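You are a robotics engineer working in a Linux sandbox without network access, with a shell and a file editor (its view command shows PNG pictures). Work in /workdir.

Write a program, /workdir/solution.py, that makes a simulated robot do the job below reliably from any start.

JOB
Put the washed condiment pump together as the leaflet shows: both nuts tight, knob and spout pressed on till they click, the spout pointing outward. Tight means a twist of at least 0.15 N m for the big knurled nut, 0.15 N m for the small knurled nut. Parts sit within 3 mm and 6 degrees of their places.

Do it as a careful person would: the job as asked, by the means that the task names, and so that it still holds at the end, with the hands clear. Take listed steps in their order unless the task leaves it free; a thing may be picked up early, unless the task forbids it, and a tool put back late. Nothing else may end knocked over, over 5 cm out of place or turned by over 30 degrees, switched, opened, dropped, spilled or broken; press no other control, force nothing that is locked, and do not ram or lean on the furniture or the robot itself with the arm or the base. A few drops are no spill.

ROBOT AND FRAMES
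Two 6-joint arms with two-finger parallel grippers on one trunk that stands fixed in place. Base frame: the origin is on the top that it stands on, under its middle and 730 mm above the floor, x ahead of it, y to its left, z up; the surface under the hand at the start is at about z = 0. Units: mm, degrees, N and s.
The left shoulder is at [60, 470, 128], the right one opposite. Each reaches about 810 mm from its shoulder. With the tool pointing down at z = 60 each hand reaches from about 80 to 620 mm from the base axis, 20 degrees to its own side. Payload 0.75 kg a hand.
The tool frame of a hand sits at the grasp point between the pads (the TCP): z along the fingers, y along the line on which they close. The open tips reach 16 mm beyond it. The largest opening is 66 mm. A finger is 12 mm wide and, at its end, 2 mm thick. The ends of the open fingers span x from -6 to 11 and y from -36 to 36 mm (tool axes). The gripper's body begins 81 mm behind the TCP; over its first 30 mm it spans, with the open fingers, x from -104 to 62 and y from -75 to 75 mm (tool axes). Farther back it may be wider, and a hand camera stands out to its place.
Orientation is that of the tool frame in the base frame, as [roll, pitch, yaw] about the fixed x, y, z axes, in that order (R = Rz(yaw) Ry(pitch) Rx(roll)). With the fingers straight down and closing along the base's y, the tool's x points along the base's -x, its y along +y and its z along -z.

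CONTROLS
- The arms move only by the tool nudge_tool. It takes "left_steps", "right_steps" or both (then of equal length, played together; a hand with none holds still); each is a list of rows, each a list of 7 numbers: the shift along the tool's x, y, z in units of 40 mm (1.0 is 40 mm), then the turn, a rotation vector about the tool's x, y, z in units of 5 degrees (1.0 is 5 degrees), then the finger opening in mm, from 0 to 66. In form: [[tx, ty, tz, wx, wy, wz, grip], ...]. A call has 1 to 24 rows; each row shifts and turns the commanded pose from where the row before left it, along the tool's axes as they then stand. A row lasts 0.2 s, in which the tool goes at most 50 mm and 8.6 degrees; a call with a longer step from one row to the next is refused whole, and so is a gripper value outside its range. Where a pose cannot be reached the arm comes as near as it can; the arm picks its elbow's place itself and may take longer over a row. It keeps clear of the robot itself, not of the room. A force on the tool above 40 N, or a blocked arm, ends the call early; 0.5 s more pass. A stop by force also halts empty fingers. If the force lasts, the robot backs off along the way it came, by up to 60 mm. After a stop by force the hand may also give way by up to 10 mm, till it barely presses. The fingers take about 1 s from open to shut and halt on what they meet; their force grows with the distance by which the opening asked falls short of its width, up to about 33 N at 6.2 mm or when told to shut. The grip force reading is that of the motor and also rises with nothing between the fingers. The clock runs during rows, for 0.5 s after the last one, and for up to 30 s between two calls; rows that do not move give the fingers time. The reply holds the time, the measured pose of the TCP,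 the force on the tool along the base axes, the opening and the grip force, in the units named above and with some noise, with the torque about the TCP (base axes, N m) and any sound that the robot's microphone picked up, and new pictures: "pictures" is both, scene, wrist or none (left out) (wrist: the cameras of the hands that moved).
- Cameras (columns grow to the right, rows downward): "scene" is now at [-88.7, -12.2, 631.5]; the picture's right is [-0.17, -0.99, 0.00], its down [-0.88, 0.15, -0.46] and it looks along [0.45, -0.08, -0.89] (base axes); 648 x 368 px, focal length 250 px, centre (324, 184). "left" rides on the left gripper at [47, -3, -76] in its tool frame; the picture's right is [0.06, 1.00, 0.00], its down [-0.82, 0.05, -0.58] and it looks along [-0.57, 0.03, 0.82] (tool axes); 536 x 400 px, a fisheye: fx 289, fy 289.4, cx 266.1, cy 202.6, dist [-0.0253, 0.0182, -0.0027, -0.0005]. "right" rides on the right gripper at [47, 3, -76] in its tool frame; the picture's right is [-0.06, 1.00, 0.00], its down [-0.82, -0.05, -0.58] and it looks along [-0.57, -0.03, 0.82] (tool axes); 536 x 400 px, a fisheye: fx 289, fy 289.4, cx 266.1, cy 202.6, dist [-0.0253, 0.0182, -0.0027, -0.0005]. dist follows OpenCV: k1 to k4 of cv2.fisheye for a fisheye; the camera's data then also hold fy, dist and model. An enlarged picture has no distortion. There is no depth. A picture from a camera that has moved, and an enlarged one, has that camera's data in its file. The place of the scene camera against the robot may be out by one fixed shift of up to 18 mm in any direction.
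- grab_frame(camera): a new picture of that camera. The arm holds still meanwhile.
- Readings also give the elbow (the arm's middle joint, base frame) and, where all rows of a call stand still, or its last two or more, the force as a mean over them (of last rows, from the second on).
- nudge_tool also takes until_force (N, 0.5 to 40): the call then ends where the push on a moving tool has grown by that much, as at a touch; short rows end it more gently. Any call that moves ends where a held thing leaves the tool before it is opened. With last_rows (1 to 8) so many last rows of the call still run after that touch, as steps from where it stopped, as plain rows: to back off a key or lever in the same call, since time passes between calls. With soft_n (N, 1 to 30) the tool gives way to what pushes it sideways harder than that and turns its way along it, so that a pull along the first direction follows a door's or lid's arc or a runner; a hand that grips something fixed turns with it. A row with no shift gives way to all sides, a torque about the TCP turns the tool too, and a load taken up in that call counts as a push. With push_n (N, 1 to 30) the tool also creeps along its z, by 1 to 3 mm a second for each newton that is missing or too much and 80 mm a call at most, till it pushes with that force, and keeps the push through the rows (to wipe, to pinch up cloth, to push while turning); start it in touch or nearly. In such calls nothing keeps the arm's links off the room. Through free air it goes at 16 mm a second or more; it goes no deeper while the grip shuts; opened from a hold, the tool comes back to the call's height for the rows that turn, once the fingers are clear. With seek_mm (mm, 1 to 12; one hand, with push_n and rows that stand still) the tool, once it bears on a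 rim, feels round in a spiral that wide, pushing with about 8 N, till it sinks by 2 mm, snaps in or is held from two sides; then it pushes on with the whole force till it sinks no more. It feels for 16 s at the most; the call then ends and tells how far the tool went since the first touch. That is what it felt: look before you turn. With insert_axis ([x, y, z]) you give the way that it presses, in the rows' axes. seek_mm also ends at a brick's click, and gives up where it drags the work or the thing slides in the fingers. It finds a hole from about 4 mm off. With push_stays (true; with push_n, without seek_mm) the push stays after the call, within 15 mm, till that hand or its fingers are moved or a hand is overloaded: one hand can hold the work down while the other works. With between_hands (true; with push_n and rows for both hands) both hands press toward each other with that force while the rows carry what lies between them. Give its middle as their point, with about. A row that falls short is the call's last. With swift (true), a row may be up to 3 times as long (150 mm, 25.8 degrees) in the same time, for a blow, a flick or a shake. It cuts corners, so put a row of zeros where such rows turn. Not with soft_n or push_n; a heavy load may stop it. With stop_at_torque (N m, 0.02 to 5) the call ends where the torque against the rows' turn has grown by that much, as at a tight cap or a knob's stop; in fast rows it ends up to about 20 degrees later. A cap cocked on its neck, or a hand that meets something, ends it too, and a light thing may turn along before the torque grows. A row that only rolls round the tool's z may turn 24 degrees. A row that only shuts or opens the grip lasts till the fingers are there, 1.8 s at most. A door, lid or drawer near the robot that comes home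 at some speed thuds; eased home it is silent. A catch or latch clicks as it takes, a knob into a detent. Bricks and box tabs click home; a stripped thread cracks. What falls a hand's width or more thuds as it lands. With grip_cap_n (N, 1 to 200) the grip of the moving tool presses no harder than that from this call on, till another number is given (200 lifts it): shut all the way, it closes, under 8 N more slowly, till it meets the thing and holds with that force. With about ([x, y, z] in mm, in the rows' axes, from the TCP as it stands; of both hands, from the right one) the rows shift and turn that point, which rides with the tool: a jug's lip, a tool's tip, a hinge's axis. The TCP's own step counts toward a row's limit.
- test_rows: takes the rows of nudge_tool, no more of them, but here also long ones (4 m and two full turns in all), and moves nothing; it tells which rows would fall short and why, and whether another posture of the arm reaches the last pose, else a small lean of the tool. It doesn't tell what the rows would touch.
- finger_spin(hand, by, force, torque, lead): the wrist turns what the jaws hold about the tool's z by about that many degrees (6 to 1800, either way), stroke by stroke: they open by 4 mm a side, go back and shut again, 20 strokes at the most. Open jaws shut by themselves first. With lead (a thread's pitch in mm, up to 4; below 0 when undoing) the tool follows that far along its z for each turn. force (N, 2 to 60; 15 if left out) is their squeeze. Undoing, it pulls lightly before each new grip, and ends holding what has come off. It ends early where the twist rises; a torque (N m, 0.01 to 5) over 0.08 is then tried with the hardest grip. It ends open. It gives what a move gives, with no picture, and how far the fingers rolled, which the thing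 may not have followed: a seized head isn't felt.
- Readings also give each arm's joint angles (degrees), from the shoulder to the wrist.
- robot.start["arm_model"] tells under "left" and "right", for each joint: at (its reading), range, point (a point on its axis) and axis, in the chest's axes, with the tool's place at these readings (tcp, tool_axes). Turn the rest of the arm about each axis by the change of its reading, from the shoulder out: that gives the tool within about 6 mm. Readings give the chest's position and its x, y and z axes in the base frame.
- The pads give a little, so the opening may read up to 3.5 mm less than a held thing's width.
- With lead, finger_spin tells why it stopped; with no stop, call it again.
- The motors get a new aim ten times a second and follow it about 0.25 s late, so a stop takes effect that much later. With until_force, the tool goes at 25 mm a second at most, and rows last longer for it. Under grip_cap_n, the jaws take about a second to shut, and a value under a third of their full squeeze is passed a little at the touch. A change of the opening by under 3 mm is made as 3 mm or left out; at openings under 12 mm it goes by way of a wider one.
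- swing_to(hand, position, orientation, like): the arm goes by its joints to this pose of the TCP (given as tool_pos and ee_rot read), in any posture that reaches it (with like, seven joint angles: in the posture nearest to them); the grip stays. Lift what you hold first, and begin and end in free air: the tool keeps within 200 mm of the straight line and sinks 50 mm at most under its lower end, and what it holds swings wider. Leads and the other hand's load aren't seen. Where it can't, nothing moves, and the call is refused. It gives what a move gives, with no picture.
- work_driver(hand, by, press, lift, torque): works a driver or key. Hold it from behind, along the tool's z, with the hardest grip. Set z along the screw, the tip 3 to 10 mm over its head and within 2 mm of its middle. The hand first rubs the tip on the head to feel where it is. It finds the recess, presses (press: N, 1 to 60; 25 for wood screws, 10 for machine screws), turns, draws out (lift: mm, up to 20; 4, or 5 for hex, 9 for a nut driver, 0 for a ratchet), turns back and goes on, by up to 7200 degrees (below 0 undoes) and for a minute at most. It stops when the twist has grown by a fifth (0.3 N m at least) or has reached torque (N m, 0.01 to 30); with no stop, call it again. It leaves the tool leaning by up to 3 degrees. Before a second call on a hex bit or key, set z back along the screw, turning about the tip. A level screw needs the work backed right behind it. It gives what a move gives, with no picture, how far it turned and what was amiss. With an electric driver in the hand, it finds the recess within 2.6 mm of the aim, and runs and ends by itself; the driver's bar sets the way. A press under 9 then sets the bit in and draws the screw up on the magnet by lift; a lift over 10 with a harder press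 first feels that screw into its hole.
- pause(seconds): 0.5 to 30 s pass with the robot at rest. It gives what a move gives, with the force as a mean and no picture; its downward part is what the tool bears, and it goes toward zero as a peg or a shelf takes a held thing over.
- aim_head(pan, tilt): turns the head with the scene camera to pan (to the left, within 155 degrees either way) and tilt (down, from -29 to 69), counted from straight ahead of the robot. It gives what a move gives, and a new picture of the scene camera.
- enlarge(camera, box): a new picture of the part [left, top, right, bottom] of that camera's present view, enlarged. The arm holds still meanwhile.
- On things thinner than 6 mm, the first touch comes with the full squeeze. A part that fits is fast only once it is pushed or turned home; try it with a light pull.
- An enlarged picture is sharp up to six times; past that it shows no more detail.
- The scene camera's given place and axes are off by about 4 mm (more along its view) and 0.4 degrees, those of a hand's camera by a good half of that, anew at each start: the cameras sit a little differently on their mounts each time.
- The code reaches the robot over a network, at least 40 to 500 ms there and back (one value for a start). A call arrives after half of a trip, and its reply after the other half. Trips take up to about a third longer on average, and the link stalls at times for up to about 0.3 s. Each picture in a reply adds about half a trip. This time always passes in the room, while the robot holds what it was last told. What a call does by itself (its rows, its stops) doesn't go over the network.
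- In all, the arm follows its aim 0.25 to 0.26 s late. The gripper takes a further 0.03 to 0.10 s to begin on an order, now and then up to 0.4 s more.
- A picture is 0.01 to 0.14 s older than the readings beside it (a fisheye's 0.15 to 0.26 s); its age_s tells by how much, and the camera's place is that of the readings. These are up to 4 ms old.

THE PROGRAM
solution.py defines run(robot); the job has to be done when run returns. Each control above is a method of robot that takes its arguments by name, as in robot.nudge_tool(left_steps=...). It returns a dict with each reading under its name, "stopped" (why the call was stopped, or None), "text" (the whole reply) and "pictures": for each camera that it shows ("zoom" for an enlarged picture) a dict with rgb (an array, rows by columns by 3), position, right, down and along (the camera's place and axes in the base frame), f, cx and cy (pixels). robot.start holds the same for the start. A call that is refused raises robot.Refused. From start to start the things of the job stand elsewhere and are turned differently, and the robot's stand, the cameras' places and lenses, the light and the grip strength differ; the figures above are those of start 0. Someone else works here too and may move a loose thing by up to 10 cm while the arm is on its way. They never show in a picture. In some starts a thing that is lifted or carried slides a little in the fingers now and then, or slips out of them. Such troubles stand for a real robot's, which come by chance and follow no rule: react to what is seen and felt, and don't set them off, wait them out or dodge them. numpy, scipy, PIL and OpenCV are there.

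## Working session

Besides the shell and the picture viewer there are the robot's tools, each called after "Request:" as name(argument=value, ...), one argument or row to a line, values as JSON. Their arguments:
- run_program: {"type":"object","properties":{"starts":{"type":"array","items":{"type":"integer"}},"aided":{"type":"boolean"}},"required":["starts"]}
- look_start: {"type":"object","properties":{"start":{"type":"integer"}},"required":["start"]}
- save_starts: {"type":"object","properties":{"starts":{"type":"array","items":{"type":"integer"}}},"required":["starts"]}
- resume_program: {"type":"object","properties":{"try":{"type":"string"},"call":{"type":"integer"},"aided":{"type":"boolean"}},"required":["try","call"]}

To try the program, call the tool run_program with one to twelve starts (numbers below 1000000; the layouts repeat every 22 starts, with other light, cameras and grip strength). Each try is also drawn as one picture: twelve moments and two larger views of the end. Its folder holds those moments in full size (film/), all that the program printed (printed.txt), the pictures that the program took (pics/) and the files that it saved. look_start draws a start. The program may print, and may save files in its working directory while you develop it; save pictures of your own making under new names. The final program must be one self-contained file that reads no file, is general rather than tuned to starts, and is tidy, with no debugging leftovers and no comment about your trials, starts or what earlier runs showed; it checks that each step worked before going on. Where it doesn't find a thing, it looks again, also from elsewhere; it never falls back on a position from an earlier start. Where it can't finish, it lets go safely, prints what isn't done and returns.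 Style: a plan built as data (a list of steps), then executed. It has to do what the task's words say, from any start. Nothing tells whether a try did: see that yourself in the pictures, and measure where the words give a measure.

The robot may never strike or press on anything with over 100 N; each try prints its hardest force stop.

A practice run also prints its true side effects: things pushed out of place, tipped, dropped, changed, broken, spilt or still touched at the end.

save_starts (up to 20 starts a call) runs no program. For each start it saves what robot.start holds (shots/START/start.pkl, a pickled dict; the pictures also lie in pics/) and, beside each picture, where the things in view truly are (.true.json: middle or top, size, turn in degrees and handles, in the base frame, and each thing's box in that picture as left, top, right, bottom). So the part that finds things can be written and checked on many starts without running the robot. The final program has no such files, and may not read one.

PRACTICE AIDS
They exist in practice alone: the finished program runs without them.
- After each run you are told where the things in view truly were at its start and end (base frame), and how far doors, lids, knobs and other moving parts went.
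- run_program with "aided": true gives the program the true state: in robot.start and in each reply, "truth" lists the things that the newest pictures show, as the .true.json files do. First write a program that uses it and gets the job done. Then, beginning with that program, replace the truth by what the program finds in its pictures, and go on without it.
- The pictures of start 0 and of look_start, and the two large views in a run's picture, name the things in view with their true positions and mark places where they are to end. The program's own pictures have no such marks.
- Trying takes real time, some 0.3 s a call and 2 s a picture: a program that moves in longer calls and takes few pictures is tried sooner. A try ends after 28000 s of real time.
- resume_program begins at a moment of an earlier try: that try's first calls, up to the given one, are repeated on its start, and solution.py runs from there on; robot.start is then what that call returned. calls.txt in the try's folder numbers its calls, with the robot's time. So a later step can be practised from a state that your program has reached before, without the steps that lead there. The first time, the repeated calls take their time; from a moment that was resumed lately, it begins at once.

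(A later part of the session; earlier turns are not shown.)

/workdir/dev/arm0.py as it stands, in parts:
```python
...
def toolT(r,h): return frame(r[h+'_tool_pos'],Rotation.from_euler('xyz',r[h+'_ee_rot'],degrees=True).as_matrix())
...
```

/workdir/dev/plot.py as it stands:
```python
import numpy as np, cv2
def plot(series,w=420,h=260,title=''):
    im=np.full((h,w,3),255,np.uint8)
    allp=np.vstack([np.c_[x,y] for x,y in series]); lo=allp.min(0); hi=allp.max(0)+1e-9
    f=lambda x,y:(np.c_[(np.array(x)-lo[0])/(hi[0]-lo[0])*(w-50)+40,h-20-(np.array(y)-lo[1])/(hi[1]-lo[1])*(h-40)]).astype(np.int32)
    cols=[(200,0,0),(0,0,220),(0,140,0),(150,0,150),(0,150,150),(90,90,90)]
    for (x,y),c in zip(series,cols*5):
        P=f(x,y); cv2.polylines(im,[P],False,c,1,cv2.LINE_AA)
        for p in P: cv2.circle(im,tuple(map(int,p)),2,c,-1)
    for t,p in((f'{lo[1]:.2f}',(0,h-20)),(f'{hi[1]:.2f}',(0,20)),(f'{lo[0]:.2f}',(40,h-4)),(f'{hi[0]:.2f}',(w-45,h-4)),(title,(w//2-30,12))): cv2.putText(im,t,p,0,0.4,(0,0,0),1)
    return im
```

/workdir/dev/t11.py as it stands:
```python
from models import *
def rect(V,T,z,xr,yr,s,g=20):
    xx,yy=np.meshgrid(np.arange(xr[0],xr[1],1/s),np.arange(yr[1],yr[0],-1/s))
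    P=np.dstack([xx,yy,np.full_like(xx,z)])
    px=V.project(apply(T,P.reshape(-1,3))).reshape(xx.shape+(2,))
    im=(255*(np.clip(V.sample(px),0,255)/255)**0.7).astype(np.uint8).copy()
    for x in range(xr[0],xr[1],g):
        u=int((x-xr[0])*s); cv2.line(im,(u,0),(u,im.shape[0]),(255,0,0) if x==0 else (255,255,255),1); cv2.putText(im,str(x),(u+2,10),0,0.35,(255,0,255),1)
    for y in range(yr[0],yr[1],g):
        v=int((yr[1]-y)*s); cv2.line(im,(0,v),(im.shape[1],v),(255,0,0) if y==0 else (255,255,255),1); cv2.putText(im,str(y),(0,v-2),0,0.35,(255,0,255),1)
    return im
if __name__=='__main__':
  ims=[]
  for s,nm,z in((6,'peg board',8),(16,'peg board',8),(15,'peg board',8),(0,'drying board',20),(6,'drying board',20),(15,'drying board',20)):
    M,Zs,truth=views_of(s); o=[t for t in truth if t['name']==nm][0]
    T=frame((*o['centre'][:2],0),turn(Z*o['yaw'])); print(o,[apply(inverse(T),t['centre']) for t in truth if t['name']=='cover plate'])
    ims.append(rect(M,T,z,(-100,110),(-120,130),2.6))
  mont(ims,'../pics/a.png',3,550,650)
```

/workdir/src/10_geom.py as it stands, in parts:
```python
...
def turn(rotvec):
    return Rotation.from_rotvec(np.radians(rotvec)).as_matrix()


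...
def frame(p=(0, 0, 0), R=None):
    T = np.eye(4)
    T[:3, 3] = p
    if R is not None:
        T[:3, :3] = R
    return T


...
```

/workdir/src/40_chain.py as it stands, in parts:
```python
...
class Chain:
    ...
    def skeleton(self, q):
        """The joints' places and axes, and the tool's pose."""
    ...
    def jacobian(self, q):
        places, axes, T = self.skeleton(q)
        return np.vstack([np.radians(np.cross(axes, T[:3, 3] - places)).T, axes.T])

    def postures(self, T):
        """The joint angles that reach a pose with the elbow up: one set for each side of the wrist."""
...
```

```bash
cd /workdir/dev; cat > t17.py <<'E'
from arm0 import *
import plot
out=[]
for run in ('009_start0','014_start0','005_start0'):
    L=pickle.load(open(f'../runs/{run}/rec.pkl','rb')); st=L[0][2]; h='right'
    C=Chain(st['arm_model'][h],st['chest position']); cmd=toolT(st,h); cmd[2,3]+=5
    for n,k,r in L[1:]:
        if n=='swing_to' and k['hand']==h: cmd=frame(k['position'],Rotation.from_euler('xyz',k['orientation'],degrees=True).as_matrix())
        if n=='nudge_tool' and 'right_steps' in k:
            for row in k['right_steps']: cmd=cmd@frame(np.array(row[:3])*40,turn(np.array(row[3:6])*5))
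        if n in('nudge_tool','pause') and not r['stopped']:
            q=np.array(r[h+'_joint angles'])[JOINTS]*C.signs
            P=C.postures(cmd)
            if not P: continue
            c=min(P,key=lambda p:np.abs(p-q).sum()); J=C.jacobian(q)
            tau=np.degrees(J[:3].T@np.array(r[h+'_ft_force']))/1000+J[3:].T@np.array(r[h+'_moment'])
            pl,ax,T=C.skeleton(q)
            out.append(np.r_[int(run[:3]),q,c-q,tau,r[h+'_ft_force'],np.hypot(*(pl[4]-pl[0])[:2]),np.hypot(*(pl[4]-pl[2])[:2])])
    print(L[5][2]['text'][:900])
out=np.array(out); np.set_printoptions(linewidth=220)
print(out[::3][:,[0,7,8,9,10,11,12,13,14,15,16,17,18,22,23]])
E
python t17.py
```

```text
time_s: 8.1
left_tool_pos: [395.1, 469.7, 203.1]
left_ee_rot: [179.9, -0.8, 180.0]
left_ft_force: [0.8, -0.1, 1.1]
left_moment: [0.08, 0.04, 0.05]
left_width: 66.0
left_gripper_force: 0.0
left_joint angles: [0.1, -3.8, 0.0, 99.3, -0.1, 85.3, 0.1]
left_elbow: [99.1, 470.1, 430.9]
right_tool_pos: [298.9, -201.1, 261.1]
right_ee_rot: [-179.5, -0.3, -179.7]
right_ft_force: [-3.1, -3.1, -0.7]
right_moment: [-0.13, 0.12, 0.04]
right_width: 66.0
right_gripper_force: 0.1
right_joint angles: [48.4, 0.8, 0.0, 82.8, -0.1, 97.1, 48.1]
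right_elbow: [102.1, -422.0, 426.9]
right joints allow a turn about the tool's z of: [120.0, -220.0]
chest position: [0.1, -0.1, 128.0]
chest axes: [[1.0, 0.0, 0.0], [0.0, 1.0, 0.0], [0.0, 0.0, 1.0]]
head pan, tilt: [-9.7, 62.7]
4.00 times; it has an f, cx and cy of its own
4.00 times; it has an f, cx and cy of its own
[[  9.    -0.03   0.17  -0.97   0.1   -0.1    0.27   0.08   0.55   2.03   0.13   1.29   0.01 360.88 298.13]
 [  9.    -0.03   0.07  -0.77   0.1    0.     0.27  -0.01   0.26   1.19  -0.02   0.8   -0.04 361.34 298.07]
 [  9.    -0.29  -0.04  -0.85   0.1    0.19   0.01   0.21   0.58   2.29   0.19   1.29   0.03 364.01 298.13]
 [  9.    -0.14   0.16  -1.23   0.1    0.38   0.06  -0.07   0.42   1.83   0.03   1.23  -0.02 365.11 298.19]
 [  9.    -0.28   0.16  -1.43   0.1    0.47  -0.08   0.27   0.51   2.24   0.23   1.32   0.02 367.25 298.24]
 [  9.    -0.33   0.07  -1.33   0.1    0.57  -0.03  -0.03   0.59   2.22   0.01   1.16   0.02 369.79 298.19]
 [  9.     0.02  -0.34  -0.83   0.1    0.47   0.22  -0.01   0.41   0.6    0.07   0.1   -0.   369.79 298.19]
 [  9.     0.06  -0.74  -0.33   0.1    0.38   0.16  -0.14  -0.35  -1.13  -0.05  -0.66  -0.01 369.79 298.19]
 [  9.     0.11  -1.14  -0.35   0.1    0.39   0.31  -0.18  -0.12  -1.98  -0.08  -1.21  -0.   370.06 298.46]
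 [  9.     0.07  -1.03  -0.67   0.1    0.7    0.27  -0.25  -0.28  -2.28  -0.11  -1.37  -0.01 367.62 298.62]
 [  9.     0.18  -0.39  -1.41   0.1    0.9    0.38  -0.23   0.18   0.48  -0.1    0.31  -0.   366.58 298.62]
 [  9.     0.09   0.06  -1.55   0.1    1.     0.19   0.04   0.56   1.87   0.04   1.02  -0.04 366.37 298.41]
 [  9.    -0.     0.21  -1.51   0.2    1.     0.1   -0.06   0.34   2.02   0.04   1.1   -0.02 367.77 298.24]
 [  9.     0.1    0.16  -1.47   0.2    1.01   0.3   -0.16   0.29   1.67  -0.03   0.89   0.   370.31 298.19]
 [  9.    -0.3   -0.29  -0.81   0.2    0.9   -0.1   -0.17  -0.43  -0.94  -0.07  -0.53   0.   370.25 298.13]
 [  9.    -0.21  -0.74  -0.55   0.2    0.8   -0.11   0.28  -0.28  -1.66   0.2   -1.02  -0.   370.42 298.3 ]
 [  9.    -0.32  -1.09  -0.61   0.2    0.7   -0.12   0.1   -0.24  -2.11   0.06  -1.3   -0.02 370.17 298.57]
 [  9.    -0.33  -0.83  -1.07   0.2    0.9   -0.13  -0.31  -0.36  -2.58  -0.16  -1.55   0.04 366.68 298.71]
 [  9.    -0.33  -0.66  -1.54   0.2    1.1   -0.13   0.44   1.15   1.11   0.26  -0.1   -0.01 366.01 298.57]
 [  9.    -0.23  -0.57  -1.52   0.2    1.19  -0.03  -0.31   0.63   1.21  -0.16   0.34   0.04 365.63 298.19]
 [  9.    -0.23  -0.48  -1.61   0.2    1.29  -0.03   0.36   1.05   1.47   0.28   0.3   -0.   365.27 297.82]
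 [  9.    -0.23  -0.38  -1.51   0.2    0.99  -0.03   0.38   0.57   1.01   0.23   0.24   0.   364.73 297.29]
 [  9.    -0.23  -0.38  -0.71   0.2    0.79  -0.03   0.02  -0.38  -1.23   0.04  -0.54   0.03 364.07 297.15]
 [  9.    -0.23  -0.47  -0.72   0.2    0.69  -0.03  -0.1   -0.36  -1.54  -0.07  -0.76  -0.   364.55 297.63]
 [  9.    -0.23  -0.56  -0.54   0.2    0.6   -0.03   0.12  -0.46  -1.75   0.08  -0.85   0.02 364.87 297.95]
 [  9.    -0.23  -0.63  -0.47   0.2    0.6   -0.03   0.2   -0.3   -1.5    0.13  -0.76  -0.   365.22 298.3 ]
 [ 14.     0.61  -0.45  -0.3    2.48   0.68  -1.71   0.26  -0.55  -0.22  -0.01  -0.27   0.03 273.11 269.17]
 [ 14.     0.41  -0.75  -0.7    0.58   1.08   0.    -0.35  -0.48  -0.23   0.04  -0.08  -0.03 273.07 267.54]
 [ 14.     0.41  -0.85  -0.8    1.08   0.98  -0.91  -0.71  -0.27  -0.12   0.11  -0.1   -0.02 273.13 267.06]
 [ 14.    -0.07  -0.47  -0.84   0.3    1.1    0.63  -0.09   0.52   2.07  -0.07   1.11   0.05 387.92 298.81]
 [ 14.    -0.07  -0.87  -0.24   0.2    0.6    0.33   0.06   0.44   1.25  -0.01   0.63   0.04 389.87 298.71]
 [ 14.    -0.07  -0.87  -0.24   0.3    0.7    0.33   0.05  -0.04  -0.07   0.05   0.13  -0.04 389.87 298.71]
 [  5.    -0.24  -0.12  -0.9    0.2    0.32  -0.14  -0.24   0.23   1.63  -0.13   1.08  -0.01 291.78 299.59]
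 [  5.    -0.34  -0.71  -0.57   0.4    0.48  -0.32   0.03   0.12  -1.02  -0.03  -0.57  -0.02 292.34 299.61]
 [  5.    -0.18   0.09  -1.28   0.24   0.8   -0.03   0.33   0.47   1.93   0.08   0.91  -0.01 362.03 298.76]
 [  5.     0.06  -0.57  -0.78   0.27   0.85   0.03  -0.3   -0.25  -1.8   -0.15  -1.01   0.03 362.93 298.62]
 [  5.    -0.1   -0.92  -0.89   0.44   0.92  -0.51   0.     0.08  -1.61   0.04  -1.15  -0.   361.41 298.67]
 [  5.    -0.58  -0.83  -1.12   0.9    0.89  -0.33  -0.13   0.86  -0.1   -0.12  -0.71   0.04 360.94 298.71]
 [  5.    -0.22  -0.57  -0.73   0.33   0.42  -0.26   0.11   0.04  -1.36   0.12  -0.81  -0.01 361.03 298.81]
 [  5.    -0.14  -0.25  -0.73   0.48   1.01   0.02  -0.18  -0.05   0.64  -0.18   0.36  -0.03 360.51 298.81]
 [  5.    -0.36  -0.22  -0.82   0.4    0.7   -0.3   -0.06  -0.39  -0.03  -0.06   0.33   0.   361.41 298.67]
 [  5.    -0.49  -0.29  -0.83   0.29   0.52  -0.31   0.09  -0.05   0.78   0.11   0.74  -0.01 361.46 298.71]
 [  5.    -0.08  -0.19  -0.69   0.33   0.44   0.     0.27   0.26   1.93  -0.21   0.99  -0.02 434.75 298.57]
 [  5.    -0.62  -1.13  -0.56   0.65   0.38  -1.08   0.73  -0.08  -2.24  -0.14  -1.51   0.03 303.57 293.76]
 [  5.    -0.69  -0.04  -0.41   0.84   1.24  -0.55   0.07  -0.74  -1.12   0.26  -0.48  -0.01 292.94 294.88]
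 [  5.    -0.21   0.01  -0.91  -0.04   0.95   0.85   0.57  -0.4    0.29   0.27   0.32   0.03 294.49 293.22]
 [  5.    -0.39  -0.62  -0.8    0.19   0.43  -0.45   0.11   0.26   0.55   0.31   0.29   0.01 443.06 298.81]
 [  5.    -0.48  -0.67  -0.25   0.87   0.23  -0.36   0.24  -0.41  -0.2    0.03   0.18  -0.03 461.07 299.71]
 [  5.    -0.03  -0.19  -1.22   0.44   0.65   0.15  -0.33   0.7    2.42  -0.15   1.95   0.03 504.37 299.94]
 [  5.    -0.27  -0.45  -1.25   0.43   1.04  -0.07   0.26   0.8    2.42   0.14   1.72  -0.01 507.96 299.97]
 [  5.    -0.74  -0.42  -0.54   0.21   1.07  -0.5   -0.06  -0.25  -1.32  -0.02  -0.66   0.   223.25 290.31]
 [  5.    -0.16   0.41  -1.6    0.3    0.91  -0.44  -0.24   0.51   2.    -0.16   0.94  -0.02 362.95 290.31]
 [  5.    -0.25  -0.3   -0.98   0.16   0.94   0.04  -0.07   0.54   2.08   0.03   0.99  -0.01 361.89 298.62]
 [  5.    -0.45  -0.69  -0.83   0.3    0.94  -0.2   -0.31   0.25  -0.05  -0.28  -0.32  -0.02 362.46 298.67]
 [  5.    -0.3   -0.97  -0.78   0.3    0.87  -0.14  -0.09  -0.25  -2.4   -0.02  -1.54   0.01 361.78 298.51]
 [  5.    -0.13  -1.04  -0.74   0.3    0.8   -0.08  -0.36   0.11  -1.98  -0.18  -1.32  -0.02 360.16 298.46]
 [  5.    -0.5   -0.67  -1.28   0.3    0.87  -0.34   0.43   0.6    0.43   0.3   -0.07   0.02 360.11 298.41]
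 [  5.    -0.55  -0.19  -1.43   0.3    0.94  -0.4    0.44   0.45   1.65   0.26   0.87   0.02 359.8  298.62]
 [  5.    -0.49  -0.03  -1.15   0.3    0.81  -0.33  -0.06  -0.31   0.88  -0.03   0.83   0.01 360.46 298.76]
 [  5.    -0.49   0.02  -0.63   0.3    0.64  -0.23   0.12  -0.59  -0.34   0.1    0.28   0.04 360.46 298.76]
 [  5.    -0.49  -0.07  -0.76   0.3    0.75  -0.23  -0.43  -0.7   -1.14  -0.2   -0.21   0.03 360.79 298.57]
 [  5.    -0.49  -0.11  -1.28   0.3    1.02  -0.23   0.15   0.04   0.47   0.09   0.15   0.01 360.79 298.57]
 [  5.    -0.49  -0.15  -1.2    0.3    0.98  -0.23  -0.04   0.53   1.78  -0.     0.78   0.01 361.08 298.86]]
```

```bash
cd /workdir/dev; cat plot.py; python - <<'E'
import numpy as np
np.set_printoptions(precision=2,suppress=True,linewidth=200)
a=np.load('/workdir/runs/013_start0/loop.npy')
print(np.c_[a[:60,0],a[:60,6:12],a[:60,12:16]])
E
```

```text
import numpy as np, cv2
def plot(series,w=420,h=260,title=''):
    im=np.full((h,w,3),255,np.uint8)
    allp=np.vstack([np.c_[x,y] for x,y in series]); lo=allp.min(0); hi=allp.max(0)+1e-9
    f=lambda x,y:(np.c_[(np.array(x)-lo[0])/(hi[0]-lo[0])*(w-50)+40,h-20-(np.array(y)-lo[1])/(hi[1]-lo[1])*(h-40)]).astype(np.int32)
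    cols=[(200,0,0),(0,0,220),(0,140,0),(150,0,150),(0,150,150),(90,90,90)]
    for (x,y),c in zip(series,cols*5):
        P=f(x,y); cv2.polylines(im,[P],False,c,1,cv2.LINE_AA)
        for p in P: cv2.circle(im,tuple(map(int,p)),2,c,-1)
    for t,p in((f'{lo[1]:.2f}',(0,h-20)),(f'{hi[1]:.2f}',(0,20)),(f'{lo[0]:.2f}',(40,h-4)),(f'{hi[0]:.2f}',(w-45,h-4)),(title,(w//2-30,12))): cv2.putText(im,t,p,0,0.4,(0,0,0),1)
    return im
[[-0.15 -0.03  0.03 -0.04 -0.32  0.72 -0.16 -2.4  -1.3   0.2   3.6 ]
 [-0.3  -0.02  0.09 -0.08 -0.5   0.33 -0.09  0.8   1.2   1.4   4.3 ]
 [-0.45 -0.06  0.08  0.3  -0.62 -0.18 -0.15  4.3   4.7   2.7   5.1 ]
 [-0.6  -0.35  0.02  0.36 -0.59 -0.23 -0.45  2.8   2.9   1.    5.9 ]
 [-0.75 -0.63  0.02  0.44 -0.71 -0.27 -0.68  4.4   4.    1.4   6.7 ]
 [-0.9  -0.66  0.03  0.49 -1.25 -0.38 -0.77  4.4   4.8   0.8   7.5 ]
 [-1.05 -0.84  0.02  0.64 -1.26 -0.53 -0.86  5.2   6.2   2.1   8.2 ]
 [-1.2  -1.09  0.    0.73 -1.32 -0.68 -1.08  5.5   5.6   2.3   9.  ]
 [-1.35 -1.19 -0.27  1.2  -1.52 -1.25 -1.07  5.4   5.1   0.9   9.8 ]
 [-1.5  -1.34 -0.43  1.33 -1.53 -1.24 -1.29  5.6   5.8   2.   10.6 ]
 [-1.65 -1.62 -0.66  1.49 -1.69 -1.4  -1.57  6.    5.5   1.5  11.4 ]
 [-1.8  -1.64 -0.81  1.63 -1.73 -1.66 -1.58  4.7   5.5   1.6  12.2 ]
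 [-1.65 -1.65 -0.83  1.63 -1.73 -1.65 -1.59  3.6   3.4   0.3  13.  ]
 [-1.5  -1.62 -0.86  1.64 -1.69 -1.25 -1.58  1.    1.   -2.3  13.7 ]
 [-1.35 -1.49 -0.86  1.61 -1.68 -1.24 -1.46 -0.3  -0.1  -2.5  14.5 ]
 [-1.2  -1.21 -0.88  1.61 -1.73 -1.25 -1.17  1.5   1.3  -0.2  15.3 ]
 [-1.05 -1.03 -0.84  1.27 -1.62 -0.88 -0.89 -4.2  -3.6  -3.3  16.1 ]
 [-0.9  -0.91 -0.85  1.23 -1.24 -0.79 -0.8  -3.8  -3.2  -3.   16.9 ]
 [-0.75 -0.66 -0.86  1.18 -1.22 -0.77 -0.57 -4.   -4.2  -3.4  17.7 ]
 [-0.6  -0.55 -0.73  1.04 -1.21 -0.73 -0.47 -4.2  -3.9  -3.1  18.5 ]
 [-0.45 -0.48 -0.67  0.88 -0.7  -0.6  -0.41 -4.6  -3.9  -1.5  19.3 ]
 [-0.3  -0.33 -0.3   0.56 -0.54 -0.15 -0.29 -4.   -3.5  -3.1  20.  ]
 [-0.15 -0.2  -0.19  0.45 -0.53 -0.12 -0.18 -4.3  -5.2  -2.9  20.8 ]
 [ 0.    0.07 -0.14  0.37 -0.54 -0.09  0.11 -4.3  -4.   -1.7  21.6 ]
 [ 0.15  0.11  0.12  0.23 -0.39  0.36  0.17 -4.3  -4.4  -2.8  22.4 ]
 [ 0.3   0.35  0.16  0.12 -0.36  0.43  0.44 -3.9  -3.3  -1.5  23.2 ]
 [ 0.45  0.36  0.29  0.09  0.07  0.4   0.48 -3.2  -3.4  -2.   24.  ]
 [ 0.6   0.45  0.35  0.01  0.11  0.43  0.52 -4.7  -4.4  -2.7  24.7 ]
 [ 0.75  0.68  0.39 -0.04  0.22  0.47  0.83 -4.5  -4.3  -2.1  25.5 ]
 [ 0.9   0.68  0.74 -0.32  0.59  0.83  0.82 -4.8  -5.1  -2.5  26.3 ]
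 [ 0.75  0.7   0.76 -0.38  0.6   0.86  0.82 -3.9  -4.7  -2.9  27.1 ]
 [ 0.6   0.72  0.73 -0.37  0.4   0.73  0.84 -1.1  -1.    0.2  27.9 ]
 [ 0.45  0.72  0.72 -0.38  0.4   0.74  0.84  0.    0.3   0.9  28.7 ]
 [ 0.3   0.64  0.75 -0.39  0.21  0.63  0.76  1.1   1.    0.2  29.5 ]
 [ 0.15  0.43  0.75 -0.38  0.1   0.6   0.61  0.1   2.2   0.5  30.2 ]
 [ 0.    0.28  0.72 -0.35  0.01  0.53  0.44  0.5   0.3  -0.2  31.  ]
 [-0.15  0.08  0.72 -0.37 -0.13  0.48  0.29  2.8   3.7   2.3  31.8 ]
 [-0.3  -0.08  0.71 -0.31 -0.32  0.41 -0.38  4.9   4.4   2.1  32.6 ]
 [-0.45 -0.14  0.44  0.43 -0.61 -0.36 -0.24  1.9   1.9  -1.1  33.6 ]
 [-0.6  -0.22  0.41  0.43 -0.7  -0.25 -0.38  2.4   1.7  -2.3  34.4 ]
 [-0.75 -0.39  0.27  0.43 -0.89 -0.47 -0.55  5.    5.9   2.2  35.1 ]
 [-0.9  -0.58  0.24  0.47 -0.89 -0.49 -0.75  6.1   5.8   2.2  35.9 ]
 [-1.05 -0.8   0.14  0.59 -0.9  -0.55 -0.96  6.    5.    1.6  36.7 ]
 [-1.2  -1.05  0.02  0.81 -1.14 -1.   -1.12  6.2   6.7   2.   37.5 ]
 [-1.35 -1.23 -0.2   0.9  -1.64 -0.98 -1.33  5.9   5.4   1.5  38.3 ]
 [-1.5  -1.25 -0.3   1.03 -1.69 -1.01 -1.34  5.4   6.    1.8  39.1 ]
 [-1.65 -1.49 -0.36  1.1  -1.7  -1.01 -1.51  4.5   4.    0.6  39.9 ]
 [-1.8  -1.68 -0.82  1.58 -1.93 -1.48 -1.69  5.2   6.1   2.   40.6 ]
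 [-1.65 -1.61 -0.82  1.59 -1.94 -1.48 -1.61  4.    2.8   1.1  41.4 ]
 [-1.5  -1.52 -0.84  1.6  -1.9  -1.35 -1.46  2.2   0.7  -0.3  42.2 ]
 [-1.35 -1.27 -0.83  1.59 -1.89 -1.29 -1.19  2.    0.7  -2.   43.  ]
 [-1.2  -0.97 -0.84  1.6  -1.88 -1.28 -0.94  0.4   0.   -0.4  43.8 ]
 [-1.05 -0.98 -0.83  1.33 -1.41 -0.84 -0.93 -4.2  -4.4  -2.8  44.6 ]
 [-0.9  -0.83 -0.79  1.26 -1.43 -0.8  -0.85 -4.7  -4.4  -1.8  45.3 ]
 [-0.75 -0.59 -0.79  1.23 -1.4  -0.82 -0.58 -4.1  -4.4  -1.8  46.1 ]
 [-0.6  -0.59 -0.65  1.11 -0.94 -0.76 -0.6  -4.4  -4.4  -1.8  46.9 ]
 [-0.45 -0.42 -0.57  1.01 -0.91 -0.78 -0.57 -4.5  -3.4  -2.7  47.7 ]
 [-0.3  -0.21 -0.24  0.54 -0.74 -0.12 -0.28 -4.9  -4.6  -2.6  48.5 ]
 [-0.15 -0.1  -0.21  0.49 -0.7  -0.14 -0.17 -2.8  -3.2  -0.8  49.2 ]
 [ 0.   -0.02 -0.03  0.46 -0.23 -0.14 -0.15 -4.3  -3.8  -2.5  50.  ]]
```

```bash
cd /workdir/dev; cut -c1-100 ../runs/009_start0/log.txt | awk '{print $1,$2,$3,$4,$5,$6,$7,$8,$9,$10,$11,$12}'
```

```text
at [297.6, -202.5, 260.8] [-179.2, -0.5, -179.7] [-3.9, -4.0, -3.1] [-0.09, 0.18,
zero [297.9, -202.1, 261.0] [-179.3, -0.5, -179.7] [-4.4, -4.1, -2.3] [-0.07, 0.18,
zero [298.0, -202.0, 261.0] [-179.3, -0.5, -179.7] [-2.8, -4.9, -2.9] [-0.08, 0.13,
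pause [298.4, -201.6, 261.3] [-179.4, -0.4, -179.7] [-2.2, -2.7, -1.7] [-0.08, 0.08,
step 0 1 [298.9, -201.1, 261.1] [-179.5, -0.3, -179.7] [-3.1, -3.1, -0.7]
step 0 1 [299.4, -200.8, 260.0] [-179.3, -0.4, -179.8] [-3.7, -3.8, -3.3]
step 0 1 [301.2, -200.3, 260.2] [-179.4, -0.3, -179.8] [-4.9, -4.5, -4.1]
step 0 1 [301.8, -200.6, 260.3] [-179.4, -0.3, -179.8] [-3.5, -3.8, -2.6]
step 0 1 [302.6, -201.1, 260.3] [-179.5, -0.3, -179.8] [-3.2, -2.4, -0.6]
step 0 1 [304.1, -201.8, 259.2] [-179.4, -0.4, -179.9] [-3.4, -4.1, -2.6]
step 0 1 [304.8, -201.4, 258.6] [-179.3, -0.4, -179.9] [-5.1, -4.3, -2.9]
step 0 1 [305.2, -201.3, 258.3] [-179.3, -0.4, -179.9] [-4.0, -4.1, -3.1]
step 0 1 [305.9, -200.8, 258.9] [-179.4, -0.4, -179.9] [-5.1, -4.4, -3.8]
step 0 1 [307.9, -200.8, 258.2] [-179.3, -0.4, -179.9] [-4.7, -4.6, -3.3]
step 0 1 [308.9, -200.3, 258.5] [-179.4, -0.3, -179.9] [-5.2, -4.6, -3.2]
step 0 1 [309.8, -200.3, 258.8] [-179.4, -0.3, -179.9] [-4.4, -4.8, -4.3]
step 0 -1 [309.9, -200.2, 258.9] [-179.5, -0.3, -179.9] [-1.2, -1.5, -1.3]
step 0 -1 [309.9, -200.2, 258.9] [-179.5, -0.3, -179.9] [-0.5, -1.4, -0.1]
step 0 -1 [309.8, -200.1, 258.8] [-179.5, -0.3, -179.9] [-0.7, -0.8, -1.8]
step 0 -1 [308.9, -199.5, 258.6] [-179.4, -0.3, -179.9] [2.4, 1.2, 1.6]
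step 0 -1 [308.4, -199.2, 258.5] [-179.4, -0.3, -179.9] [1.7, 2.0, 2.1]
step 0 -1 [307.8, -198.9, 258.7] [-179.4, -0.3, -179.9] [2.4, 2.0, 1.9]
step 0 -1 [307.6, -198.9, 257.9] [-179.3, -0.4, -179.9] [3.6, 1.8, 1.1]
step 0 -1 [305.8, -198.8, 256.2] [-179.1, -0.6, -179.9] [4.4, 5.1, 4.5]
step 0 -1 [305.7, -198.8, 256.1] [-179.1, -0.6, -179.9] [5.1, 4.9, 3.3]
step 0 -1 [304.5, -198.7, 254.9] [-179.1, -0.6, -179.9] [5.2, 6.9, 3.0]
step 0 -1 [304.1, -199.0, 255.9] [-179.3, -0.4, -179.9] [4.8, 4.9, 3.0]
step 0 -1 [302.6, -198.5, 254.9] [-179.2, -0.5, -179.9] [5.6, 5.2, 3.8]
step 1 1 [301.9, -198.7, 255.2] [-179.2, -0.5, -179.9] [4.2, 4.2, 2.6]
step 1 1 [301.5, -198.4, 255.2] [-179.2, -0.5, -179.9] [1.6, 0.4, -1.7]
step 1 1 [301.1, -198.2, 255.2] [-179.2, -0.5, -179.9] [-0.3, -1.3, -0.7]
step 1 1 [300.4, -197.6, 255.4] [-179.2, -0.4, -179.9] [-0.8, -0.9, -0.4]
step 1 1 [299.3, -196.5, 255.4] [-179.2, -0.4, -179.9] [-2.5, -2.4, -3.4]
step 1 1 [300.1, -195.6, 257.4] [-179.5, -0.2, -179.9] [-3.4, -3.9, -3.4]
step 1 1 [299.7, -195.0, 257.7] [-179.6, -0.1, -179.9] [-3.5, -4.3, -3.8]
step 1 1 [299.8, -193.5, 258.4] [-179.7, 0.0, -180.0] [-4.3, -4.9, -4.3]
step 1 1 [299.9, -192.1, 258.6] [-179.7, 0.0, -180.0] [-4.1, -5.1, -3.8]
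step 1 1 [299.9, -191.4, 258.1] [-179.7, 0.0, -180.0] [-4.5, -4.6, -4.3]
step 1 1 [300.2, -190.6, 258.5] [-179.7, 0.0, -179.9] [-3.6, -5.1, -4.5]
step 1 1 [300.5, -189.7, 258.6] [-179.7, 0.0, -179.9] [-3.2, -4.4, -3.2]
step 1 -1 [300.1, -189.3, 258.6] [-179.7, 0.0, -179.9] [-1.8, -2.9, -1.1]
step 1 -1 [300.1, -189.2, 258.6] [-179.7, 0.0, -179.9] [-0.4, -1.2, -1.5]
step 1 -1 [300.1, -189.3, 258.6] [-179.7, 0.0, -179.9] [1.7, 1.3, 1.6]
step 1 -1 [300.0, -189.3, 258.5] [-179.7, 0.0, -179.9] [3.7, 3.5, 2.0]
step 1 -1 [300.5, -189.8, 258.5] [-179.6, 0.0, -179.9] [1.8, 2.5, 1.9]
step 1 -1 [301.2, -191.4, 257.6] [-179.5, -0.2, -179.9] [2.9, 4.5, 2.7]
step 1 -1 [300.9, -192.1, 256.6] [-179.4, -0.3, -179.9] [3.7, 5.9, 3.2]
step 1 -1 [301.1, -193.6, 255.1] [-179.2, -0.5, -179.9] [4.6, 5.6, 4.0]
step 1 -1 [301.0, -193.7, 255.1] [-179.2, -0.5, -179.9] [4.5, 5.5, 3.4]
step 1 -1 [300.8, -195.7, 255.3] [-179.1, -0.5, -179.9] [5.1, 5.6, 3.0]
step 1 -1 [300.6, -196.6, 255.6] [-179.1, -0.5, -179.9] [5.5, 5.6, 4.8]
step 1 -1 [299.8, -197.7, 254.6] [-179.1, -0.5, -179.9] [6.1, 5.8, 4.2]
step 2 1 [299.7, -197.8, 254.6] [-179.1, -0.5, -179.9] [3.9, 3.5, 0.5]
step 2 1 [299.6, -197.9, 254.7] [-179.1, -0.5, -179.9] [2.5, 2.9, -0.7]
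step 2 1 [299.7, -198.4, 255.9] [-179.1, -0.5, -179.9] [-1.4, 0.2, -4.1]
step 2 1 [299.9, -198.6, 256.1] [-179.1, -0.5, -179.9] [0.1, 1.0, -3.2]
step 2 1 [300.1, -198.9, 257.3] [-179.1, -0.5, -179.8] [-1.2, -0.8, -4.0]
step 2 1 [300.0, -198.5, 259.6] [-179.2, -0.4, -179.9] [-1.2, -2.5, -3.2]
step 2 1 [300.3, -198.7, 261.8] [-179.3, -0.3, -179.9] [-3.2, -0.9, -3.6]
step 2 1 [300.2, -198.6, 262.2] [-179.3, -0.4, -179.9] [-2.4, -1.4, -2.6]
step 2 1 [300.1, -198.7, 262.7] [-179.3, -0.4, -179.9] [-2.3, -1.1, -4.2]
step 2 1 [299.9, -198.6, 265.1] [-179.3, -0.3, -179.9] [-2.5, -1.5, -4.4]
step 2 1 [299.8, -199.0, 266.3] [-179.3, -0.3, -179.9] [-2.8, -2.2, -4.5]
step 2 1 [299.7, -199.1, 267.3] [-179.3, -0.3, -179.9] [-2.2, -0.9, -2.9]
step 2 -1 [299.7, -199.1, 267.4] [-179.3, -0.3, -179.9] [-1.5, -0.1, -2.0]
step 2 -1 [299.7, -199.1, 267.5] [-179.3, -0.3, -179.9] [-0.3, 0.8, 1.2]
step 2 -1 [300.5, -198.1, 267.4] [-179.6, -0.1, -179.9] [2.2, 2.7, 2.8]
step 2 -1 [300.5, -198.2, 267.3] [-179.6, -0.1, -179.9] [2.0, 0.8, 2.1]
step 2 -1 [300.9, -197.7, 267.0] [-179.7, 0.0, -179.9] [1.7, 2.9, 3.0]
step 2 -1 [300.5, -198.2, 264.3] [-179.5, -0.1, -179.9] [3.3, 3.3, 3.2]
step 2 -1 [300.8, -198.0, 263.7] [-179.5, -0.1, -179.9] [2.6, 2.5, 3.0]
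step 2 -1 [300.7, -198.2, 262.9] [-179.5, -0.1, -179.9] [2.8, 4.1, 3.0]
step 2 -1 [300.7, -198.1, 261.7] [-179.5, -0.2, -179.9] [3.1, 4.1, 3.6]
step 2 -1 [301.0, -198.2, 260.4] [-179.5, -0.2, -179.9] [2.9, 3.6, 3.7]
step 2 -1 [301.0, -198.1, 258.9] [-179.5, -0.2, -179.9] [2.8, 3.7, 2.6]
step 2 -1 [301.0, -198.1, 258.5] [-179.5, -0.2, -179.9] [2.7, 3.9, 3.0]
```

```bash
cd /workdir/dev; cat t14.py; cat t5.py; python - <<'E'
import pickle
L=pickle.load(open('/workdir/runs/014_start0/rec.pkl','rb'))
print(L[0][2]['arm_model']['right'])
print([ (n,k.get('box'),r.get('right_width')) for n,k,r in L][-16:])
print([k for k in L[-1][2]], [k for k in L[-1][2]['pictures']['zoom']])
E
```

```text
from models import *
from t11 import rect
from scipy.optimize import minimize
D={s:views_of(s) for s in range(20)}
def spring(p):
    t=np.arange(0,9*12+1)/12
    z=np.interp(t,[0,p['e'],9-p['e'],9],[p['z0'],p['z1'],58-p['z1'],58-p['z0']])
    return [Wire(np.c_[p['R']*np.cos(2*np.pi*t),p['hand']*p['R']*np.sin(2*np.pi*t),z],p['r'])]
for hand in (1,-1):
  p=dict(e=.75,z0=1,z1=2.5,R=13,r=1.1,hand=hand); items=[]
  for s,(M,Zs,truth) in D.items():
    o=[t for t in truth if t['name']=='spring']
    if not o or o[0]['tilt'] not in (0,90): continue
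    o=o[0]; c=np.array(o['centre']); V=min(Zs[2:],key=lambda V:norm(V.project(c)[0]-V.size/2)); best=None
    for R in ([turn(Z*a) for a in range(0,360,30)] if o['tilt']==0 else [turn(Z*y)@turn(Y*90)@turn(Z*a) for a in range(0,360,30) for y in range(0,180,5)]):
        t=Thing('s',spring(p),frame(c-R@vec(0,0,29),R)); sh,sc=V.best_shift([t],3,blur=1)
        if best is None or sc>best[0]: best=(sc,t,sh)
    sc,t,sh=best; t=t.at(shifted(t.T,V.on_level(V.project(c)+sh,c[2])[0]-c))
    items.append(dict(views=[V],T=t.T,doubt=spread(1,1,.1,.1,.1,10) if o['tilt']==0 else spread(1,1,.1,5,5,3),s=s,sc=sc))
  print(hand,np.mean([I['sc'] for I in items]))
  if hand==1:
    def cost(x):
        q=dict(p,e=x[0],z0=x[1],z1=x[2],R=x[3],r=x[4]); tot=0
        for I in items:
            V=I['views'][0]; _,px,n=V.outline([Thing('',spring(q),I['T'])]); f=V.sample(px,V.field(1)); tot-=np.mean(f[:,0]*(n[:,0]**2-n[:,1]**2)+f[:,1]*2*n.prod(1))
        return tot/len(items)
    x=np.array([.75,1,2.5,13,1.1])
    for it in range(3):
        q=dict(p,e=x[0],z0=x[1],z1=x[2],R=x[3],r=x[4])
        for I in items:
            F=fit([Thing('',spring(q),I['T'])],I['views'],apply(I['T'],(0,0,29)),I['doubt'],reaches=(2,1.5,1.5)); I['T']=F.move@I['T']; I['share']=F.share
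        r=minimize(cost,x,method='Nelder-Mead',options=dict(maxfev=150,initial_simplex=x+np.vstack([np.zeros(5),np.eye(5)*.25]))); x=r.x; print(x,r.fun,np.mean([I['share'] for I in items]))
    ims=[draw(I['views'][0],[Thing('',spring(q),I['T'])],up=3,crop=10) for I in items[:2]+items[-2:]]
M=D[0][0]
ims+=[rect(M,frame(),8,(-80,90),(-80,90),2.4),rect(M,frame((60,-470,0)),20,(-220,140),(-140,140),1.4)]
M=D[5][0]
ims+=[rect(M,frame(),8,(-80,90),(-80,90),2.4),rect(M,frame((60,-470,0)),20,(-220,140),(-140,140),1.4)]
mont(ims,'../pics/a.png',4,480,420)
from models import *
from scipy.optimize import least_squares
W=world_of(0)
L=pickle.load(open('/workdir/runs/005_start0/rec.pkl','rb'))
m=L[0][2]['arm_model']['right']; idx=[0,1,3,4,5,6]
at=np.array(m['at'])[idx]; pts=np.array(m['point'])[idx]+[0,0,128]; ax=unit(np.array(m['axis'])[idx])
T0=frame(np.array(m['tcp'])+[0,0,128],Rotation.from_matrix(np.array(m['tool_axes']).T).as_matrix())
def FK(q):
    T=np.eye(4); fr=[]
    for j in range(6):
        T=T@about(pts[j],turn(ax[j]*(q[j]-at[j]))); fr.append(T)
    return T@T0,fr
data=[];last=None
for n,k,r in L:
    if 'right_tool_pos' in r: last=r
    pic=r.get('pictures',{}).get('right')
    if pic is None: continue
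    V=View(pic); F,sc=localise(V,W)
    Tr=toolT(last,'right'); mount=inverse(Tr)@V.told
    q=np.array(last['right_joint angles'])[idx]
    print(difference(FK(q)[0],Tr),mount[:3,3])
    data.append((q,Tr,V.T@inverse(mount)))
def torque(q):
    T,fr=FK(q); P=[apply(fr[j],pts[j]) for j in range(6)]; A=[fr[j][:3,:3]@ax[j] for j in range(6)]
    masses=[(1,0.8,(P[1]+P[2])/2),(2,0.6,(P[2]+P[3])/2),(3,0.4,(P[3]+P[4])/2),(5,0.9,apply(T,(0,0,-110)))]
    return np.array([sum(mm*9.81*A[j]@np.cross(c-P[j],-Z)/1000 for k,mm,c in masses if k>=j) for j in range(6)])
def model(x,q,Tr,use):
    d=x[:6]+(x[18:24]*torque(q) if 'sag' in use else 0)
    T=FK(q+d)[0]@inverse(FK(q)[0])@Tr
    if 'base' in use: T=motion(x[6:12],pts[1])@T
    if 'tool' in use: T=T@motion(x[12:18],np.zeros(3))
    return T
for use in (['tool'],['sag','tool'],['base','tool'],['base','tool','sag']):
    f=lambda x: np.r_[np.concatenate([difference(model(x,q,Tr,use),Tt)*[1,1,1,4,4,4] for q,Tr,Tt in data]),x*0.02]
    r=least_squares(f,np.zeros(24)); res=r.fun[:-24].reshape(-1,6)/[1,1,1,4,4,4]
    print(use,res.std(0)); print(r.x.reshape(4,6))
print(res)
{'at': [19.85, -25.32, 0.0, 97.6, -0.12, 108.31, 19.74], 'range': [[-175.0, 175.0], [-104.0, 70.0], [0.0, 0.0], [2.0, 178.0], [-175.0, 175.0], [-105.0, 126.0], [-175.0, 175.0]], 'point': [[60.0, -470.0, -48.0], [60.0, -470.0, 0.0], [60.0, -470.0, 0.0], [-10.0, -495.3, 296.7], [169.2, -430.6, 357.5], [258.8, -398.3, 388.0], [257.8, -398.8, 283.2]], 'axis': [[0.0, 0.0, 1.0], [-0.3395, 0.9406, 0.0], [0.0, 0.0, 0.0], [-0.3395, 0.9406, 0.0], [0.896, 0.3234, 0.3042], [-0.3389, 0.9408, -0.002], [-0.0091, -0.0055, -0.9999]], 'slides': [False, False, False, False, False, False, False], 'tcp': [257.0, -399.3, 188.2], 'tool_axes': [[-1.0, -0.0003, 0.0083], [-0.0004, 1.0, -0.0055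], [-0.0083, -0.0055, -1.0]]}
[('nudge_tool', None, 66.0), ('nudge_tool', None, 66.0), ('pause', None, 66.0), ('enlarge', [116, 50, 416, 350], None), ('nudge_tool', None, 46.9), ('pause', None, 46.9), ('enlarge', [116, 50, 416, 350], None), ('nudge_tool', None, 29.9), ('pause', None, 29.9), ('enlarge', [116, 50, 416, 350], None), ('nudge_tool', None, 11.9), ('pause', None, 11.9), ('enlarge', [116, 50, 416, 350], None), ('nudge_tool', None, 0.0), ('pause', None, 0.0), ('enlarge', [116, 50, 416, 350], None)]
['stopped', 'text', '1.43 times; it has an f, cx and cy of its own', 'truth', 'pictures'] ['position', 'right', 'down', 'along', 'f', 'cx', 'cy', 'age_s', 'rgb']
```

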